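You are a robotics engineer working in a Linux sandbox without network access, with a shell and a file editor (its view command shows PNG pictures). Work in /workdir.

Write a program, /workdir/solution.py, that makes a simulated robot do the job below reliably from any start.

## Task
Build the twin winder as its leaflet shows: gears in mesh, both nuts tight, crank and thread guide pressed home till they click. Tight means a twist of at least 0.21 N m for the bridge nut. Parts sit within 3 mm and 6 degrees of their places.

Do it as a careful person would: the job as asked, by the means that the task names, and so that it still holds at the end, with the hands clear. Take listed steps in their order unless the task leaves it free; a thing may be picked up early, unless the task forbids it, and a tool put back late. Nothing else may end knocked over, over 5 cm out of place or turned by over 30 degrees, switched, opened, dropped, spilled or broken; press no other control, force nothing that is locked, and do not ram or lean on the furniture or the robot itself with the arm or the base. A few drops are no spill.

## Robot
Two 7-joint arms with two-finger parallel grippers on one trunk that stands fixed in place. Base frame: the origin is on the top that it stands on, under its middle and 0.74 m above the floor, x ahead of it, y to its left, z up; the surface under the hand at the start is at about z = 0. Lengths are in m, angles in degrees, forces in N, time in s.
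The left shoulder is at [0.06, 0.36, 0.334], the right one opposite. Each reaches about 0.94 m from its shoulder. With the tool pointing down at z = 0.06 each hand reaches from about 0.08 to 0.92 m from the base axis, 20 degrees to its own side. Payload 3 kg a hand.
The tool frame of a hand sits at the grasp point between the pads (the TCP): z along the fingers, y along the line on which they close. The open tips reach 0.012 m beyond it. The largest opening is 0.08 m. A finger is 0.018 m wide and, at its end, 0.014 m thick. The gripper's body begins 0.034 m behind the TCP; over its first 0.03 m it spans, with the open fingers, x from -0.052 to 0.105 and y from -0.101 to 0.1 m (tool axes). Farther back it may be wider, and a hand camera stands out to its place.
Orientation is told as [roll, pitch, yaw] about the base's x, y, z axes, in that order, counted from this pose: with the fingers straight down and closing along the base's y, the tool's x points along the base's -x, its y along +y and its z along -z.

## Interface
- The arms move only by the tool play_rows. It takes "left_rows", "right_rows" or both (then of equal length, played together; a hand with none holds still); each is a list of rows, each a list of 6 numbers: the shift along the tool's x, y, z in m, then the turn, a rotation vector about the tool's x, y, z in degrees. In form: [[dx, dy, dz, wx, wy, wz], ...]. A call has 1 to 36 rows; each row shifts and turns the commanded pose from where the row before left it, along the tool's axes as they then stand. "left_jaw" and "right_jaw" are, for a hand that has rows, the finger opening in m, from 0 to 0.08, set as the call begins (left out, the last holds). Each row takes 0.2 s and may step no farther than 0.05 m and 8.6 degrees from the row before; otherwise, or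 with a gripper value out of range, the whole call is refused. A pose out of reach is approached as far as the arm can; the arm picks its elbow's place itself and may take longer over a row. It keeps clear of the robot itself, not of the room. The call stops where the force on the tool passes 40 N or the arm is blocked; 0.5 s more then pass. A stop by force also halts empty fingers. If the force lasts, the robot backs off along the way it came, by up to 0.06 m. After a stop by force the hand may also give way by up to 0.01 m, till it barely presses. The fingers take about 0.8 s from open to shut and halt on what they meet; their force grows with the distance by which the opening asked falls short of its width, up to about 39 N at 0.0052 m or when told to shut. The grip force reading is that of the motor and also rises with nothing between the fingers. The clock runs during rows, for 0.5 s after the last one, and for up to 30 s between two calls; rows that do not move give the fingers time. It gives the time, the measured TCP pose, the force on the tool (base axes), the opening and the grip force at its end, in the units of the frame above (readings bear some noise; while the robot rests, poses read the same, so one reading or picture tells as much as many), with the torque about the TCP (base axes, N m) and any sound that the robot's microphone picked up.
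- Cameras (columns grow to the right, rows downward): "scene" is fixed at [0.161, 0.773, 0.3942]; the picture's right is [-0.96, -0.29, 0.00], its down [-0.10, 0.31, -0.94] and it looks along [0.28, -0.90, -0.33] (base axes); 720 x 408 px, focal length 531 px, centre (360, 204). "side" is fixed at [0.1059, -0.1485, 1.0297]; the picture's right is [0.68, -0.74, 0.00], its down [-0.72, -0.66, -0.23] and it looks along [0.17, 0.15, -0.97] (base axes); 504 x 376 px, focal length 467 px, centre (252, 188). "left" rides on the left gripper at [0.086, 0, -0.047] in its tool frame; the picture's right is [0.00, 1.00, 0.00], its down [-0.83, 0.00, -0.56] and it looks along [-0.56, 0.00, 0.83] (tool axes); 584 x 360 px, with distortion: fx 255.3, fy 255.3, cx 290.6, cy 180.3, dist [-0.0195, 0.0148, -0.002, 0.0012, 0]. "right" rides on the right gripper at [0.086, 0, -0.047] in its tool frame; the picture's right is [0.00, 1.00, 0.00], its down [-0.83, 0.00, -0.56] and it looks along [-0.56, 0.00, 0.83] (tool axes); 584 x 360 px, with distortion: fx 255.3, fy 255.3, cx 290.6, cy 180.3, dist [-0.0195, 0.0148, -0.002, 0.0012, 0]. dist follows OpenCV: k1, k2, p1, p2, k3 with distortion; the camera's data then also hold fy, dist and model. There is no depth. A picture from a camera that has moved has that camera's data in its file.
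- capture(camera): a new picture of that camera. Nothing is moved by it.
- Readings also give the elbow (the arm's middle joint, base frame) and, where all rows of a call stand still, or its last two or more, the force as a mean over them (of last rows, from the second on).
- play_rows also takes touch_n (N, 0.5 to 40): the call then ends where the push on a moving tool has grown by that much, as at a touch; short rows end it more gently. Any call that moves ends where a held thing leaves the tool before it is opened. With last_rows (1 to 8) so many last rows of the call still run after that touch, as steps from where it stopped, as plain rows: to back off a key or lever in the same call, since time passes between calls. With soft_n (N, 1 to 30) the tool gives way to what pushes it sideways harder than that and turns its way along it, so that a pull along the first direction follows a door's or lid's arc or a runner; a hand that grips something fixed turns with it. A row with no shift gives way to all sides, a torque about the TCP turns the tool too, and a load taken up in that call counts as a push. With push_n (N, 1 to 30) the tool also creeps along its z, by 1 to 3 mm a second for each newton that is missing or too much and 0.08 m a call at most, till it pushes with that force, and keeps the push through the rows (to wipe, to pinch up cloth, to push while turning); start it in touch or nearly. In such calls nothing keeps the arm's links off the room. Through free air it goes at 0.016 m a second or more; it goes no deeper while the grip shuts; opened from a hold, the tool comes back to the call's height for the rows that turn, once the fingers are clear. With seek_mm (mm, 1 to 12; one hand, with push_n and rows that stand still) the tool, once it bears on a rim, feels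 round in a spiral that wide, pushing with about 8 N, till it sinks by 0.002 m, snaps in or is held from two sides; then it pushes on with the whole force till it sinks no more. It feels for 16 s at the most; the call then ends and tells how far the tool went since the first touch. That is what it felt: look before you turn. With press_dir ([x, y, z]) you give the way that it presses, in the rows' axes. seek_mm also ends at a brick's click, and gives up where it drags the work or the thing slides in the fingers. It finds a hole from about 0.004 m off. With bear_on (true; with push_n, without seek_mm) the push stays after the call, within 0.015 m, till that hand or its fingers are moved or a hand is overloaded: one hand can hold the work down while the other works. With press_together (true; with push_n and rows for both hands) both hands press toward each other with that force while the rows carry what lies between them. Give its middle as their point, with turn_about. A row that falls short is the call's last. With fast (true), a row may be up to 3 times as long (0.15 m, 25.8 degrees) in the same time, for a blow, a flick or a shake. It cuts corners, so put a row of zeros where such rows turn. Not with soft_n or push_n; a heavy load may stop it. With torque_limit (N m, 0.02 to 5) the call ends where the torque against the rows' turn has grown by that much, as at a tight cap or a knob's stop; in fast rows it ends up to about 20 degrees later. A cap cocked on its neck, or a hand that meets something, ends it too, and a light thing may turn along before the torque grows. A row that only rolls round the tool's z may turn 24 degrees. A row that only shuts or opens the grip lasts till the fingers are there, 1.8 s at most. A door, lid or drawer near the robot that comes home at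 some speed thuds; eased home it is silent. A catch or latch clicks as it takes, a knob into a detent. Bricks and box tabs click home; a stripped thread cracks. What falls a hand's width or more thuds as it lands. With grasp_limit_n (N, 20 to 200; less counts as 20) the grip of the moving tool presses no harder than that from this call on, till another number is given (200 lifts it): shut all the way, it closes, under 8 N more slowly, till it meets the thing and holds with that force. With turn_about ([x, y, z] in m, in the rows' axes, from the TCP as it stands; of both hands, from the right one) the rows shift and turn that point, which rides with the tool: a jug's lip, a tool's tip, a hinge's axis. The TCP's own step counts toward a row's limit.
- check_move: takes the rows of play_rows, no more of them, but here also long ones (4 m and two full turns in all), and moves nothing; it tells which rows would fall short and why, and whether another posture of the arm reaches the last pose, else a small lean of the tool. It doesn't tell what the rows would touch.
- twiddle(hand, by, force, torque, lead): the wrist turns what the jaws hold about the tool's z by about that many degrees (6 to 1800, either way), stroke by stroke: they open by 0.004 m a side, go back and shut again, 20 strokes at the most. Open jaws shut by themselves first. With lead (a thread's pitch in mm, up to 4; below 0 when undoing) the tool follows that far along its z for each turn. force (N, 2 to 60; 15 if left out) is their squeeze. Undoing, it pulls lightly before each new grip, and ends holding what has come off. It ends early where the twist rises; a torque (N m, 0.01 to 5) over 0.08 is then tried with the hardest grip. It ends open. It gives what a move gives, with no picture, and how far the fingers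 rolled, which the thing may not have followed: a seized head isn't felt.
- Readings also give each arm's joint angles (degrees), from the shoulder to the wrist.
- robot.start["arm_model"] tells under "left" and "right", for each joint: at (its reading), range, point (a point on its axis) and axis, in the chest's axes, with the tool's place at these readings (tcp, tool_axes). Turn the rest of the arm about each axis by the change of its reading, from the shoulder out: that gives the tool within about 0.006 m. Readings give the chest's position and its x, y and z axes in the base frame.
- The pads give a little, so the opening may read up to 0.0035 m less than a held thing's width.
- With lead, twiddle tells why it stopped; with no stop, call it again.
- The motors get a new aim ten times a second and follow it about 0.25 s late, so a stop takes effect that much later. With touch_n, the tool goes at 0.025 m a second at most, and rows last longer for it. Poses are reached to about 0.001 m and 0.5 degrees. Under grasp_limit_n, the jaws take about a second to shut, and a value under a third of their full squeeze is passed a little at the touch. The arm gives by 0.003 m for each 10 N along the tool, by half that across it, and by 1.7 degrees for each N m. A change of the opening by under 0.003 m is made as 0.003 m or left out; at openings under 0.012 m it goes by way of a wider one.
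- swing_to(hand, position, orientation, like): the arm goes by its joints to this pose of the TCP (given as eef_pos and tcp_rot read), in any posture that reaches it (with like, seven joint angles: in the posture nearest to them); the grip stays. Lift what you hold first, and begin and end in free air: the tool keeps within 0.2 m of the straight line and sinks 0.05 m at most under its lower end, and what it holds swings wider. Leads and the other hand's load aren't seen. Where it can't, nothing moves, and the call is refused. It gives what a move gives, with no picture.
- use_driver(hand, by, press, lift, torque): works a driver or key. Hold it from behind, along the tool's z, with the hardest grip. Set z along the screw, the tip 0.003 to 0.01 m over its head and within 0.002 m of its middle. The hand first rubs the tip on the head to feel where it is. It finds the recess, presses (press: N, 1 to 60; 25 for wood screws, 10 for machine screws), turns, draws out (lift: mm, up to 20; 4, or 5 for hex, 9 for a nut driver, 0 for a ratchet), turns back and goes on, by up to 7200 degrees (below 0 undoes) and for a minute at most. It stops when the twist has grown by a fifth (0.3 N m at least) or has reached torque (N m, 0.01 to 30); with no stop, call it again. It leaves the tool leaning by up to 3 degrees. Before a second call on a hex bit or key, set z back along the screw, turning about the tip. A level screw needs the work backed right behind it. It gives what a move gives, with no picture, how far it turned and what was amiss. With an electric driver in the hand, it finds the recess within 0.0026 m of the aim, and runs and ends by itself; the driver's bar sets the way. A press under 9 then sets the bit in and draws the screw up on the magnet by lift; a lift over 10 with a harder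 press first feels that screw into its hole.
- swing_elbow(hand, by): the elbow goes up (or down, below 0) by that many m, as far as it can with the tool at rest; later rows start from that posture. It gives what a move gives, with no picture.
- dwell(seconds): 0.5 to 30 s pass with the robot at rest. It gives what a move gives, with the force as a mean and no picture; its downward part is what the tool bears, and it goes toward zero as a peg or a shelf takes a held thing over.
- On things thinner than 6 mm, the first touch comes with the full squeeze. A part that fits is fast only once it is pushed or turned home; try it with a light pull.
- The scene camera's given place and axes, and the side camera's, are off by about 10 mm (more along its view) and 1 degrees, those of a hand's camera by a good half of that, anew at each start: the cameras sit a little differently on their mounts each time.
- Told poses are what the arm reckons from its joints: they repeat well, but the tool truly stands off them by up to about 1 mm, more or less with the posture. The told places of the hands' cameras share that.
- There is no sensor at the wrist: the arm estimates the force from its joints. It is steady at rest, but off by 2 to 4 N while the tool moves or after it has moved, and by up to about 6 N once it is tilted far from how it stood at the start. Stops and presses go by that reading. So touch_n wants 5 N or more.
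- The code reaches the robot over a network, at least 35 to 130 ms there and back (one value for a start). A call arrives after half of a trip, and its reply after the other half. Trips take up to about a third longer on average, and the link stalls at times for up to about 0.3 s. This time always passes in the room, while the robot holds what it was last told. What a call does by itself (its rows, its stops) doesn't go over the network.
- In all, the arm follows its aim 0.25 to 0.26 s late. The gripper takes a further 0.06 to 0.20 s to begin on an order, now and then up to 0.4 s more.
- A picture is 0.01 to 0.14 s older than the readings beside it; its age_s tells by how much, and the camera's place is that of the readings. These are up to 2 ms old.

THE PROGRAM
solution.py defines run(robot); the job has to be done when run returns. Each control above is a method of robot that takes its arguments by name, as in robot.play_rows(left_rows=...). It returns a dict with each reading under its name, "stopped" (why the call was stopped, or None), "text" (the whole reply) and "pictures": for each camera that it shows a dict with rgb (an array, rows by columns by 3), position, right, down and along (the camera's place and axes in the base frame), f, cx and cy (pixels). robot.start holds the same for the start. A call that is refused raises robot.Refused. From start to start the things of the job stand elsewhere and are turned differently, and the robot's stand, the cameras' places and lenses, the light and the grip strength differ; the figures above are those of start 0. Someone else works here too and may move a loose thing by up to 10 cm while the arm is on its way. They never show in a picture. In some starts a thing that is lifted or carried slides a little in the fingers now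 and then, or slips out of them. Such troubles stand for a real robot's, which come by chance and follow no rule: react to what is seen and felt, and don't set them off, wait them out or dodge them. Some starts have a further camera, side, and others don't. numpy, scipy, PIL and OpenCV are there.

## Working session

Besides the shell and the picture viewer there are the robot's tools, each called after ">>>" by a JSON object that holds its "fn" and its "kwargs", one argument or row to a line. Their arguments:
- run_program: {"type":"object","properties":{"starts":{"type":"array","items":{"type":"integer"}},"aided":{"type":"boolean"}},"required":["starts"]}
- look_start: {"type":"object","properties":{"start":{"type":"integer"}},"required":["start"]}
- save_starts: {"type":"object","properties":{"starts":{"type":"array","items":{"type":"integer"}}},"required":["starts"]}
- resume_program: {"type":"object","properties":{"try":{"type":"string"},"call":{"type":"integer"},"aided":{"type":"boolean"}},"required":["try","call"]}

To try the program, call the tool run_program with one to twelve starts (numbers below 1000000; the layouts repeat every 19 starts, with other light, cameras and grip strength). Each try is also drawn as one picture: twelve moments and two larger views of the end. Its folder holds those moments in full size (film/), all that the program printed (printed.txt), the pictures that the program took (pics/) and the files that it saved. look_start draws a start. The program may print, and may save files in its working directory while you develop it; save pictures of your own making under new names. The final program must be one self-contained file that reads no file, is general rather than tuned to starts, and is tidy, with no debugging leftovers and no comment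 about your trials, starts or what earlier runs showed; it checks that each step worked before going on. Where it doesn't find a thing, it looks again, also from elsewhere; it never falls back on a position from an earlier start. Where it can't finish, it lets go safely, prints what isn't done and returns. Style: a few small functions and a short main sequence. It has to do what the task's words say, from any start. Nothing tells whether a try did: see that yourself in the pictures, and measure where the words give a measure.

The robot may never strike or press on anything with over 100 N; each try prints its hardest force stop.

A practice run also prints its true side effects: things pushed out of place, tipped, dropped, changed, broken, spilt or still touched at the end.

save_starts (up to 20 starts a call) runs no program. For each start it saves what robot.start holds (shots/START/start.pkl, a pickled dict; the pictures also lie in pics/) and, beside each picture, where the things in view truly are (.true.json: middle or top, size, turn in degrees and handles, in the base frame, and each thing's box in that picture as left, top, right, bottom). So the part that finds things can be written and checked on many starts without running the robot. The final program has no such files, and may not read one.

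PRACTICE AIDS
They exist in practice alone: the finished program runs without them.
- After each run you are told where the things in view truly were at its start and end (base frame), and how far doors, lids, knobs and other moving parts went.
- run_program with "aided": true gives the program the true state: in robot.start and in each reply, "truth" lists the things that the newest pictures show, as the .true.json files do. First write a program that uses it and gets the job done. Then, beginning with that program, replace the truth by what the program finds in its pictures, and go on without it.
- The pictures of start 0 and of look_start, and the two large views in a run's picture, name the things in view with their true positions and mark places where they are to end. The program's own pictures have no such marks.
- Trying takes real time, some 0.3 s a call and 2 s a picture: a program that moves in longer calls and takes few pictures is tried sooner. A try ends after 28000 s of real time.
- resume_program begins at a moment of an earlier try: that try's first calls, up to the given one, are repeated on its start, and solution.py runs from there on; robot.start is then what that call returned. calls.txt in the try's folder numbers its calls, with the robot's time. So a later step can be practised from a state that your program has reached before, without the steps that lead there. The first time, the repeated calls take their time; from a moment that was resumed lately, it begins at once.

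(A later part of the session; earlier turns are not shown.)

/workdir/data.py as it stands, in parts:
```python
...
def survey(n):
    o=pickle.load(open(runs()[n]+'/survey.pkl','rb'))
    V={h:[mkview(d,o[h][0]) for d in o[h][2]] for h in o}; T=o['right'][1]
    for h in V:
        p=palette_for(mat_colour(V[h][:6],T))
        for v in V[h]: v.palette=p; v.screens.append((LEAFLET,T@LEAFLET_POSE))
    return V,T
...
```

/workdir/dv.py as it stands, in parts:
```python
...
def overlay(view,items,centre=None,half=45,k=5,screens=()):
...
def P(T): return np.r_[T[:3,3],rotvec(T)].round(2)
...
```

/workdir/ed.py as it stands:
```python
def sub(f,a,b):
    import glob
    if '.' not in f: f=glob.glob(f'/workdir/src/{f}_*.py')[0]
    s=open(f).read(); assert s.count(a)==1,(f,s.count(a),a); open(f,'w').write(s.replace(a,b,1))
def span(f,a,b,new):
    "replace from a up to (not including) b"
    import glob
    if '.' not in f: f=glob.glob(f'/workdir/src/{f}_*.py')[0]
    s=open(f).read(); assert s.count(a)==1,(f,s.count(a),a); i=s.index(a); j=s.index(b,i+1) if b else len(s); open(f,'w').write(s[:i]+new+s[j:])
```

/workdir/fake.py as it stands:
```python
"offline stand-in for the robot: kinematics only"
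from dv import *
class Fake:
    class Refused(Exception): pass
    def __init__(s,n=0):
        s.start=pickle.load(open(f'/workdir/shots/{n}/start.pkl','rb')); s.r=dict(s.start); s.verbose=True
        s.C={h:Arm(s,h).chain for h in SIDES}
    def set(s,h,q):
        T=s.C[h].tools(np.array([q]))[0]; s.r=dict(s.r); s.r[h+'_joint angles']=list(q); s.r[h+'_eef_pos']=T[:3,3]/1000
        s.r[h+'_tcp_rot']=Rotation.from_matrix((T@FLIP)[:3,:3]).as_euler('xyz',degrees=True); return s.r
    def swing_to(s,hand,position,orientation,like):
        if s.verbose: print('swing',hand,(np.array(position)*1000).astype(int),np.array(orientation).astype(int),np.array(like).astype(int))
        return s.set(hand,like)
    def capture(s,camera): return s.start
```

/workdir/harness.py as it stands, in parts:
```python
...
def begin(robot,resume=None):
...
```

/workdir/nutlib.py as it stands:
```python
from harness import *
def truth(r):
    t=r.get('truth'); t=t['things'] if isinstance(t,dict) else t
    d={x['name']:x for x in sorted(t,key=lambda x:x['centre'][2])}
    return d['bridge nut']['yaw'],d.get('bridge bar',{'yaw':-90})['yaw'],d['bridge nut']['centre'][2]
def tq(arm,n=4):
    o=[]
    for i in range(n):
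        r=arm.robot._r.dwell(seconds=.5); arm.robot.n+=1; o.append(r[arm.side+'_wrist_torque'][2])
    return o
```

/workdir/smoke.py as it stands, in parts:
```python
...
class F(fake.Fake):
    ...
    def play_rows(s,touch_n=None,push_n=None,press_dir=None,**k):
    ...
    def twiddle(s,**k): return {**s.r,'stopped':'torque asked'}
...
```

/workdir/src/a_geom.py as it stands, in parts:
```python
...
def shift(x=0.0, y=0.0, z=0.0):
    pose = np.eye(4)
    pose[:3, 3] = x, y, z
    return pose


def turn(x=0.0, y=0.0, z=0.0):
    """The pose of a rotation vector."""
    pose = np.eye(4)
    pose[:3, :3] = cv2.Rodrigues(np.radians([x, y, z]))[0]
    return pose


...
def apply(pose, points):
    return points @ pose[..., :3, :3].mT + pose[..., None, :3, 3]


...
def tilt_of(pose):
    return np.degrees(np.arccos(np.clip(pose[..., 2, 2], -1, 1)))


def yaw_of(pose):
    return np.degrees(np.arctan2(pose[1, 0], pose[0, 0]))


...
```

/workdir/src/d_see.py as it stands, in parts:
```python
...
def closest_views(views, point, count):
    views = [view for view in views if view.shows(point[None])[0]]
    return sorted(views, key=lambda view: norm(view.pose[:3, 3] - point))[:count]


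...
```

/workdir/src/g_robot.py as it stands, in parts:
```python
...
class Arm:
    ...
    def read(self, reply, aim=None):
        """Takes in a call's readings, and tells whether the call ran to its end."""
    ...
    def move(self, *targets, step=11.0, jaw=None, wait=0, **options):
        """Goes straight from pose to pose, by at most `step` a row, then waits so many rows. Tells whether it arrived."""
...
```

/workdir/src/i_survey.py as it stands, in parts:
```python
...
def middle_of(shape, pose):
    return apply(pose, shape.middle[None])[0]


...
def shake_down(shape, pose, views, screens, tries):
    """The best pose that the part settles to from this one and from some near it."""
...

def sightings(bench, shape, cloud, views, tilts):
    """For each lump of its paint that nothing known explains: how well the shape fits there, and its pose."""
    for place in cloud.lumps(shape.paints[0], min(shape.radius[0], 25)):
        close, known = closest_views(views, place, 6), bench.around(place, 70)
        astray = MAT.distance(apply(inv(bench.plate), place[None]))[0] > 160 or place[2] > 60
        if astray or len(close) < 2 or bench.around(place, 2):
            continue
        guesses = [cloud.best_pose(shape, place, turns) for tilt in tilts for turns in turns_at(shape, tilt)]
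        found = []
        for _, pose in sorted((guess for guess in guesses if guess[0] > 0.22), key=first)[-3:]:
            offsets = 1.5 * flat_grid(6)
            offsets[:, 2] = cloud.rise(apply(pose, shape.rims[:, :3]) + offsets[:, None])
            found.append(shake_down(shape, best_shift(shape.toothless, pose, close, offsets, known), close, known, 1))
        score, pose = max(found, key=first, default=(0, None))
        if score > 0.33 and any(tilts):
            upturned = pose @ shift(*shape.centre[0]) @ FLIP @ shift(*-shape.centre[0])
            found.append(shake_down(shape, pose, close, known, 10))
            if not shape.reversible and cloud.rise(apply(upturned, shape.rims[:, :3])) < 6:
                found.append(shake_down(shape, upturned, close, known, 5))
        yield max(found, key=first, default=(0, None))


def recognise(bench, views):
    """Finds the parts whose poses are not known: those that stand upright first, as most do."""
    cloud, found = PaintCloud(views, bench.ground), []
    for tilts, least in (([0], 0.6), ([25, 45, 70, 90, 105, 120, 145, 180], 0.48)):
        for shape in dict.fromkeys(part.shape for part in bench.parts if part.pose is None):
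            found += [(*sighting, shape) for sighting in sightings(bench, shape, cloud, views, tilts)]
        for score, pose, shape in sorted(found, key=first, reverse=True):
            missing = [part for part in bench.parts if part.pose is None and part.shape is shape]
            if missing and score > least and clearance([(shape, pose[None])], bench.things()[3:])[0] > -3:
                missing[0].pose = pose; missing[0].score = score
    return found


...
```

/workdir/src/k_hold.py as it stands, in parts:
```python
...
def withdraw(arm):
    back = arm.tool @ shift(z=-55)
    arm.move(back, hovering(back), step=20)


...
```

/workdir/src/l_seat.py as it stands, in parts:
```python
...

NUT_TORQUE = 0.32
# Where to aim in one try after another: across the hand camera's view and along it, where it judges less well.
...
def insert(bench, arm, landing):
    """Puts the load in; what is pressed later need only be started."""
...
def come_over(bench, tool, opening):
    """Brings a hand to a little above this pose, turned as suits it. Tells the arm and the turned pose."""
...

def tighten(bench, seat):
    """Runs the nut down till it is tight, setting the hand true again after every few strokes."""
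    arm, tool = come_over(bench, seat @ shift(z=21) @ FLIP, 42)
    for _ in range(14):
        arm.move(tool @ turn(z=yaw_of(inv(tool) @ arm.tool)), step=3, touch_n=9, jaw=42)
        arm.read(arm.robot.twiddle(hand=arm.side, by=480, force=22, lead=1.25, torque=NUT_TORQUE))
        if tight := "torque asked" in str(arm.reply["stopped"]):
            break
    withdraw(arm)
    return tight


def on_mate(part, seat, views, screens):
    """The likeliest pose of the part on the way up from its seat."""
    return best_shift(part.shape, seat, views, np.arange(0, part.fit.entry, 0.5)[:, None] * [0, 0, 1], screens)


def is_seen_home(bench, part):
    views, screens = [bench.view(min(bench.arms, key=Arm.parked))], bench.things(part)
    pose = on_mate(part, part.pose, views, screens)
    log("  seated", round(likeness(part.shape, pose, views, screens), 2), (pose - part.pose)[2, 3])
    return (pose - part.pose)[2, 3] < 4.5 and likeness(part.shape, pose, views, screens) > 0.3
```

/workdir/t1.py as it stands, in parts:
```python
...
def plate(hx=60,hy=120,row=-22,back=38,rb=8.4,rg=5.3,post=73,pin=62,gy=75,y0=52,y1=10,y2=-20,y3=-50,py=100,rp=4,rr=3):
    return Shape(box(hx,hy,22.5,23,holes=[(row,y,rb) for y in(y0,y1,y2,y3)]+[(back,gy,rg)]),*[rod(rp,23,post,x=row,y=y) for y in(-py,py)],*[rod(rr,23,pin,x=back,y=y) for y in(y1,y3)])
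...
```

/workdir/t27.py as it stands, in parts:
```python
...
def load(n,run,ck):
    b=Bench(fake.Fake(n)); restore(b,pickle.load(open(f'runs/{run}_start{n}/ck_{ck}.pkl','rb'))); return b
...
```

```bash
cd /workdir && ./lg 33 030 | grep -v "#" | cut -c1-200 | tail -n +9
```

```text
free [0.01, 0.01, 0.01, 0.01]
shut [0.02, 0.02, 0.01, 0.03]
STEP 10.1 (64.0, -90.0, 0.073) [0.07, 0.12, 0.1, 0.06] 0.09 
STEP 19.9 (55.0, -90.0, 0.073) [-0.01, -0.01, 0.01, 0.03] 0.0 
STEP 29.8 (45.0, -90.0, 0.073) [0.12, 0.11, 0.15, 0.14] 0.13 
STEP 39.9 (35.0, -90.0, 0.073) [0.06, 0.01, 0.05, 0.02] 0.03 
STEP 50.1 (25.0, -90.0, 0.073) [0.09, 0.09, 0.09, 0.08] 0.09 
STEP 60.1 (16.0, -90.0, 0.073) [0.07, 0.1, 0.07, 0.05] 0.07 
STEP 70.0 (6.0, -90.0, 0.073) [0.1, 0.03, 0.09, 0.09] 0.08 
STEP 79.9 (-4.0, -90.0, 0.073) [-0.01, -0.01, 0.0, 0.07] 0.01 
STEP 89.8 (-13.0, -90.0, 0.073) [0.06, 0.02, 0.03, -0.05] 0.02 
STEP 100.1 (-22.0, -90.0, 0.072) [0.04, 0.14, 0.08, 0.04] 0.08 
STEP 109.8 (-30.0, -90.0, 0.072) [0.0, 0.04, -0.02, 0.03] 0.01 
free [0.01, 0.0, 0.02, 0.01]
free [-0.03, -0.04, -0.03, -0.02]
shut [-0.03, -0.03, -0.04, 0.01]
STEP 10.1 (-39.0, -90.0, 0.072) [0.05, 0.01, 0.07, 0.0] 0.03 
STEP 20.0 (-50.0, -90.0, 0.072) [-0.02, -0.06, -0.01, 0.0] -0.02 
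STEP 29.9 (-60.0, -90.0, 0.072) [0.12, 0.09, 0.08, 0.09] 0.1 
STEP 40.0 (-71.0, -90.0, 0.072) [0.11, 0.08, 0.12, 0.12] 0.11 
STEP 49.7 (-81.0, -90.0, 0.072) [-0.01, 0.01, 0.04, 0.04] 0.02 
STEP 60.0 (-93.0, -90.0, 0.072) [0.06, 0.05, 0.05, 0.05] 0.05 
STEP 70.1 (-104.0, -90.0, 0.072) [0.05, 0.05, 0.06, 0.08] 0.06 
STEP 80.1 (-114.0, -90.0, 0.072) [0.09, 0.16, 0.07, -0.04] 0.07 
STEP 90.0 (-125.0, -90.0, 0.072) [-0.07, 0.03, 0.14, 0.12] 0.06 
STEP 100.0 (-135.0, -90.0, 0.072) [0.12, 0.09, 0.04, 0.1] 0.09 
STEP 109.9 (-145.0, -90.0, 0.072) [0.07, 0.01, 0.04, 0.02] 0.03 
free [0.1, 0.11, 0.11, 0.1]
free [0.11, 0.11, 0.12, 0.13]
shut [0.07, 0.09, 0.1, 0.13]
STEP 9.9 (-156.0, -90.0, 0.072) [0.12, 0.09, 0.1, 0.09] 0.1 
STEP 20.1 (-166.0, -90.0, 0.072) [0.0, -0.04, -0.03, -0.01] -0.02 
STEP 29.7 (-176.0, -90.0, 0.072) [0.15, 0.1, 0.11, 0.07] 0.11 
STEP 39.4 (174.0, -90.0, 0.072) [-0.03, 0.01, 0.16, 0.15] 0.07 
STEP 49.4 (168.0, -90.0, 0.072) [0.27, 0.26, -0.04, 0.16] 0.16 
STEP 59.9 (168.0, -90.0, 0.072) [-0.02, 0.05, 0.09, 0.07] 0.05 
STEP 69.2 (167.0, -90.0, 0.072) [0.35, 0.27, 0.09, 0.29] 0.25 
STEP 79.1 (162.0, -90.0, 0.072) [0.36, 0.25, 0.15, 0.54] 0.32 
STEP 89.4 (161.0, -90.0, 0.072) [0.02, 0.23, -0.11, 0.13] 0.07 
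STEP 100.1 (161.0, -90.0, 0.072) [0.04, -0.25, -0.05, -0.03] -0.07 
STEP 109.4 (161.0, -90.0, 0.072) [0.26, 0.23, 0.17, 0.34] 0.25 
free [0.02, 0.02, 0.04, 0.03]
free [-0.02, -0.02, -0.02, -0.01]
shut [-0.05, -0.05, -0.03, -0.1]
STEP 9.9 (161.0, -90.0, 0.072) [-0.06, -0.09, -0.06, -0.09] -0.08 
free [0.03, 0.05, 0.04, 0.05]
```

```bash
cd /workdir && cat > solution.py <<'EOF'
import sys
sys.path.insert(0,'/workdir')
from nutlib import *
def run(robot):
    b=begin(robot,('027_start33',82)); arm=b.arms[0]
    seat=b.plate@b.parts[11].place
    tool=seat@shift(z=18)@FLIP
    for by,t in ((480,.05),(60,.1),(60,.15),(60,.21),(60,.26),(60,.32),(60,.32),(60,.4),(60,.5),(60,.7),(60,1)):
        arm.move(tool @ turn(z=yaw_of(inv(tool) @ arm.tool)), step=3, touch_n=9, jaw=42)
        arm.read(arm.robot.twiddle(hand=arm.side, by=by, force=22, lead=1.25, torque=t))
        log('TR',truth(b.robot.capture(camera='left')))
    withdraw(arm)
EOF
```

```text
(no output)
```

>>> {"fn": "resume_program", "kwargs": {
  "try": "027_start33",
  "call": 82,
  "aided": true
}}

```text
start 33: the program ran to its end; ended at 477 s after 34 calls; force stops 0; side effects: none; picture: runs/031_start33/film.png
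truly, at the start (base frame, m): brass bush middle [0.234, 0.04, 0.018], turned 3.0 degrees; brass bush middle [0.426, 0.12, 0.018], turned 157.0 degrees; brass bush middle [0.424, -0.012, 0.018], turned -104.0 degrees; brass bush middle [0.39, 0.145, 0.018], turned -90.0 degrees; big gear middle [0.236, 0.305, 0.049], turned 91.0 degrees; spindle gear middle [0.178, 0.105, 0.033], turned 52.0 degrees; idler gear middle [0.143, 0.179, 0.015], turned -162.0 degrees; spindle gear middle [0.477, 0.214, 0.042], turned 139.0 degrees; bridge bar middle [0.465, -0.02, 0.023], turned -90.0 degrees; spacer tube middle [0.192, -0.213, 0.025], turned 140.0 degrees; red thread bobbin middle [0.295, -0.25, 0.016], turned -90.0 degrees; red thread reel middle [0.278, -0.371, 0.033], turned -126.0 degrees; spacer tube middle [0.295, -0.185, 0.025], turned -90.0 degrees; green thread bobbin middle [0.245, -0.074, 0.016], turned 136.0 degrees; green thread reel middle [0.32, -0.315, 0.033], turned -90.0 degrees; bridge nut middle [0.36, -0.185, 0.016], turned -90.0 degrees
truly, at the end (base frame, m): brass bush middle [0.234, 0.04, 0.018], turned 3.0 degrees; brass bush middle [0.426, 0.12, 0.018], turned 157.0 degrees; brass bush middle [0.424, -0.012, 0.018], turned -104.0 degrees; brass bush middle [0.39, 0.145, 0.018], turned -90.0 degrees; big gear middle [0.236, 0.305, 0.049], turned 91.0 degrees; spindle gear middle [0.178, 0.105, 0.033], turned 52.0 degrees; idler gear middle [0.143, 0.179, 0.015], turned -162.0 degrees; spindle gear middle [0.477, 0.214, 0.042], turned 139.0 degrees; bridge bar middle [0.318, -0.02, 0.061], turned -90.0 degrees; spacer tube middle [0.318, 0.081, 0.041], turned 111.0 degrees; red thread bobbin middle [0.295, -0.25, 0.016], turned -90.0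 degrees; red thread reel middle [0.278, -0.371, 0.033], turned -126.0 degrees; green thread bobbin middle [0.245, -0.074, 0.016], turned 136.0 degrees; green thread reel middle [0.32, -0.315, 0.033], turned -90.0 degrees; bridge nut middle [0.318, 0.081, 0.072], turned 168.0 degrees; bridge nut middle [0.388, -0.24, 0.016], turned 126.0 degrees
```

```bash
cd /workdir && ./lg 33 031 | grep -v "play_" | cut -c1-300
```

```text
/workdir/runs/031_start33
 #84 t332.4 w133 twidd l {by: 480, force: 22, lead: 1.25, torque: 0.05} [317.5 80.7 81.9] F [-1.4, 0.4, -0.1] gap 44.7 fingers rolled: 183.0 | strokes: 7 | stopped: the twist at the wrist rose to the torque asked for -35.7
TR (-108.0, -90.0, 0.072)
 #87 t341.3 w158 twidd l {by: 60, force: 22, lead: 1.25, torque: 0.1} [316.9 81.1 82.9] F [-0.2, -0.5, -1.1] gap 44.7 fingers rolled: 60.0 | strokes: 1 -91.0
TR (-169.0, -90.0, 0.072)
 #90 t355.1 w194 twidd l {by: 60, force: 22, lead: 1.25, torque: 0.15} [318.1 81.1 82.5] F [-0.7, -0.6, 0.7] gap 44.7 fingers rolled: 11.0 | strokes: 2 | stopped: the twist at the wrist rose to the torque asked for -105.8
TR (176.0, -90.0, 0.072)
 #93 t368.2 w228 twidd l {by: 60, force: 22, lead: 1.25, torque: 0.21} [317.4 81.1 83. ] F [-1.1, -0.7, -0.6] gap 44.7 fingers rolled: 2.0 | strokes: 2 | stopped: the twist at the wrist rose to the torque asked for -108.5
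TR (173.0, -90.0, 0.072)
 #96 t382.2 w265 twidd l {by: 60, force: 22, lead: 1.25, torque: 0.26} [318.6 81.2 82.6] F [-1.4, -0.8, 0.3] gap 44.7 fingers rolled: 2.0 | strokes: 2 | stopped: the twist at the wrist rose to the torque asked for -111.7
TR (170.0, -90.0, 0.072)
 #99 t391.7 w292 twidd l {by: 60, force: 22, lead: 1.25, torque: 0.32} [317.4 80.7 83. ] F [-0.9, -1.1, -0.1] gap 44.7 fingers rolled: 60.0 | strokes: 1 -160.8
TR (170.0, -90.0, 0.072)
 #102 t408.6 w334 twidd l {by: 60, force: 22, lead: 1.25, torque: 0.32} [317.2 81.1 82.7] F [-0.5, -0.9, -0.9] gap 44.7 fingers rolled: 60.0 | strokes: 2 -158.8
TR (169.0, -90.0, 0.072)
 #105 t424.9 w377 twidd l {by: 60, force: 22, lead: 1.25, torque: 0.4} [317.1 81.4 82.6] F [-1.2, -0.9, -1.1] gap 44.7 fingers rolled: 60.0 | strokes: 2 -157.5
TR (169.0, -90.0, 0.072)
 #108 t441.6 w418 twidd l {by: 60, force: 22, lead: 1.25, torque: 0.5} [317.4 81.2 83.7] F [-0.5, -0.9, -1.0] gap 44.7 fingers rolled: 60.0 | strokes: 2 -156.1
TR (169.0, -90.0, 0.072)
 #111 t458.1 w452 twidd l {by: 60, force: 22, lead: 1.25, torque: 0.7} [317.4 81.1 83.6] F [-1.2, 0.0, -0.9] gap 44.9 fingers rolled: 60.0 | strokes: 2 -154.2
TR (168.0, -90.0, 0.072)
 #114 t474.9 w488 twidd l {by: 60, force: 22, lead: 1.25, torque: 1} [317.2 81.3 83.3] F [-1.3, -1.2, -0.7] gap 44.9 fingers rolled: 60.0 | strokes: 2 -152.1
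TR (168.0, -90.0, 0.072)
```

```bash
cd /workdir && cat > solution.py <<'EOF'
import sys
sys.path.insert(0,'/workdir')
from nutlib import *
def run(robot):
    b=begin(robot,('027_start33',82)); arm=b.arms[0]
    seat=b.plate@b.parts[11].place
    tool=seat@shift(z=21)@FLIP; tool=tool@turn(z=yaw_of(inv(tool)@arm.tool))
    arm.move(tool, step=3, touch_n=9, jaw=42)
    arm.read(arm.robot.twiddle(hand=arm.side, by=480, force=40, lead=1.25, torque=.26))
    log('TR',truth(b.robot.capture(camera='left')),arm.joints)
    tool=tool@turn(z=-120)
    for h,rate in ((21,8),(17,8),(14,8),(14,2),(14,8),(17,2),(14,1)):
        t=shift(z=h-21)@tool
        arm.move(t,step=5,jaw=38)
        arm.move(t,jaw=0,wait=2); log('grip',arm.reply['left_gripper_force'],arm.gap)
        lim=.3
        while (d:=yaw_of(inv(t)@arm.tool))<70 and lim<1:
            r=b.robot.play_rows(left_rows=[[0,0,0,0,0,rate]]*min(36,int((80-d)/rate)),torque_limit=lim); arm.read(r)
            log('TR',h,rate,round(lim,2),bool(r['stopped']),round(yaw_of(inv(t)@arm.tool),1),r['left_wrist_torque'][2],truth(b.robot.capture(camera='left')))
            if r['stopped']: lim+=.1
        arm.move(arm.aim,jaw=38)
    withdraw(arm)
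EOF
```

```text
(no output)
```

>>> {"fn": "resume_program", "kwargs": {
  "try": "027_start33",
  "call": 82,
  "aided": true
}}

```text
start 33: the program ran to its end; ended at 440 s after 79 calls; force stops 0; side effects: none; picture: runs/032_start33/film.png
truly, at the start (base frame, m): brass bush middle [0.234, 0.04, 0.018], turned 3.0 degrees; brass bush middle [0.426, 0.12, 0.018], turned 157.0 degrees; brass bush middle [0.424, -0.012, 0.018], turned -104.0 degrees; brass bush middle [0.39, 0.145, 0.018], turned -90.0 degrees; big gear middle [0.236, 0.305, 0.049], turned 91.0 degrees; spindle gear middle [0.178, 0.105, 0.033], turned 52.0 degrees; idler gear middle [0.143, 0.179, 0.015], turned -162.0 degrees; spindle gear middle [0.477, 0.214, 0.042], turned 139.0 degrees; bridge bar middle [0.465, -0.02, 0.023], turned -90.0 degrees; spacer tube middle [0.192, -0.213, 0.025], turned 140.0 degrees; red thread bobbin middle [0.295, -0.25, 0.016], turned -90.0 degrees; red thread reel middle [0.278, -0.371, 0.033], turned -126.0 degrees; spacer tube middle [0.295, -0.185, 0.025], turned -90.0 degrees; green thread bobbin middle [0.245, -0.074, 0.016], turned 136.0 degrees; green thread reel middle [0.32, -0.315, 0.033], turned -90.0 degrees; bridge nut middle [0.36, -0.185, 0.016], turned -90.0 degrees
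truly, at the end (base frame, m): brass bush middle [0.234, 0.041, 0.018], turned 3.0 degrees; brass bush middle [0.426, 0.121, 0.018], turned 157.0 degrees; brass bush middle [0.424, -0.011, 0.018], turned -104.0 degrees; brass bush middle [0.39, 0.146, 0.018], turned -90.0 degrees; big gear middle [0.236, 0.306, 0.049], turned 91.0 degrees; spindle gear middle [0.178, 0.105, 0.033], turned 52.0 degrees; idler gear middle [0.143, 0.179, 0.015], turned -162.0 degrees; spindle gear middle [0.477, 0.215, 0.042], turned 139.0 degrees; bridge bar middle [0.318, -0.019, 0.061], turned -90.0 degrees; spacer tube middle [0.318, 0.082, 0.041], turned 111.0 degrees; red thread bobbin middle [0.295, -0.249, 0.016], turned -90.0 degrees; red thread reel middle [0.278, -0.37, 0.033], turned -126.0 degrees; green thread bobbin middle [0.245, -0.073, 0.016], turned 136.0 degrees; green thread reel middle [0.32, -0.314, 0.033], turned -90.0 degrees; bridge nut middle [0.318, 0.081, 0.072], turned 150.0 degrees; bridge nut middle [0.388, -0.239, 0.016], turned 126.0 degrees
```

```bash
cd /workdir && ./lg 33 032 | grep -v "play_" | cut -c1-300
```

```text
/workdir/runs/032_start33
 #84 t316.8 w105 twidd l {by: 480, force: 40, lead: 1.25, torque: 0.26} [317.5 81. 85.3] F [-0.4, -1.6, 0.2] gap 44.1 fingers rolled: 245.0 | strokes: 4 | stopped: the twist at the wrist rose to the torque asked for -61.5
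TR (166.0, -90.0, 0.072) [ 5.5 7. 38.1 159.3 -14.4 15.7 -61.5]
grip 39.0 28.1
TR 21 8 0.3 True 1.5 -0.04 (163.0, -90.0, 0.072)
TR 21 8 0.4 True 4.2 0.03 (162.0, -90.0, 0.072)
TR 21 8 0.5 False 75.7 0.26 (161.0, -90.0, 0.072)
grip 38.7 28.6
TR 17 8 0.3 True 3.7 -0.02 (161.0, -90.0, 0.072)
TR 17 8 0.4 True 5.8 0.14 (161.0, -90.0, 0.072)
TR 17 8 0.5 False 77.7 0.16 (160.0, -90.0, 0.072)
grip 38.7 28.8
TR 14 8 0.3 True 4.4 0.15 (160.0, -90.0, 0.072)
TR 14 8 0.4 True 6.8 0.26 (160.0, -90.0, 0.072)
TR 14 8 0.5 False 79.1 0.36 (159.0, -90.0, 0.072)
grip 39.0 28.8
TR 14 2 0.3 True 5.3 -0.23 (159.0, -90.0, 0.072)
TR 14 2 0.4 True 6.1 0.01 (159.0, -90.0, 0.072)
TR 14 2 0.5 True 6.8 0.04 (159.0, -90.0, 0.072)
TR 14 2 0.6 True 8.1 0.17 (159.0, -90.0, 0.072)
TR 14 2 0.7 False 78.1 0.45 (157.0, -90.0, 0.072)
grip 38.6 29.0
TR 14 8 0.3 True 8.2 0.07 (156.0, -90.0, 0.072)
TR 14 8 0.4 True 10.3 0.09 (156.0, -90.0, 0.072)
TR 14 8 0.5 False 73.9 0.45 (156.0, -90.0, 0.072)
grip 38.8 28.8
TR 17 2 0.3 True 10.1 -0.05 (156.0, -90.0, 0.072)
TR 17 2 0.4 True 11.0 0.0 (156.0, -90.0, 0.072)
TR 17 2 0.5 True 11.5 0.1 (155.0, -90.0, 0.072)
TR 17 2 0.6 True 14.0 -0.05 (155.0, -90.0, 0.072)
TR 17 2 0.7 False 79.4 0.44 (154.0, -90.0, 0.072)
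grip 39.1 29.0
TR 14 1 0.3 True 11.4 0.05 (153.0, -90.0, 0.072)
TR 14 1 0.4 True 12.7 0.07 (153.0, -90.0, 0.072)
TR 14 1 0.5 True 13.8 0.09 (153.0, -90.0, 0.072)
TR 14 1 0.6 False 49.2 0.59 (151.0, -90.0, 0.072)
TR 14 1 0.6 False 79.1 0.53 (150.0, -90.0, 0.072)
```

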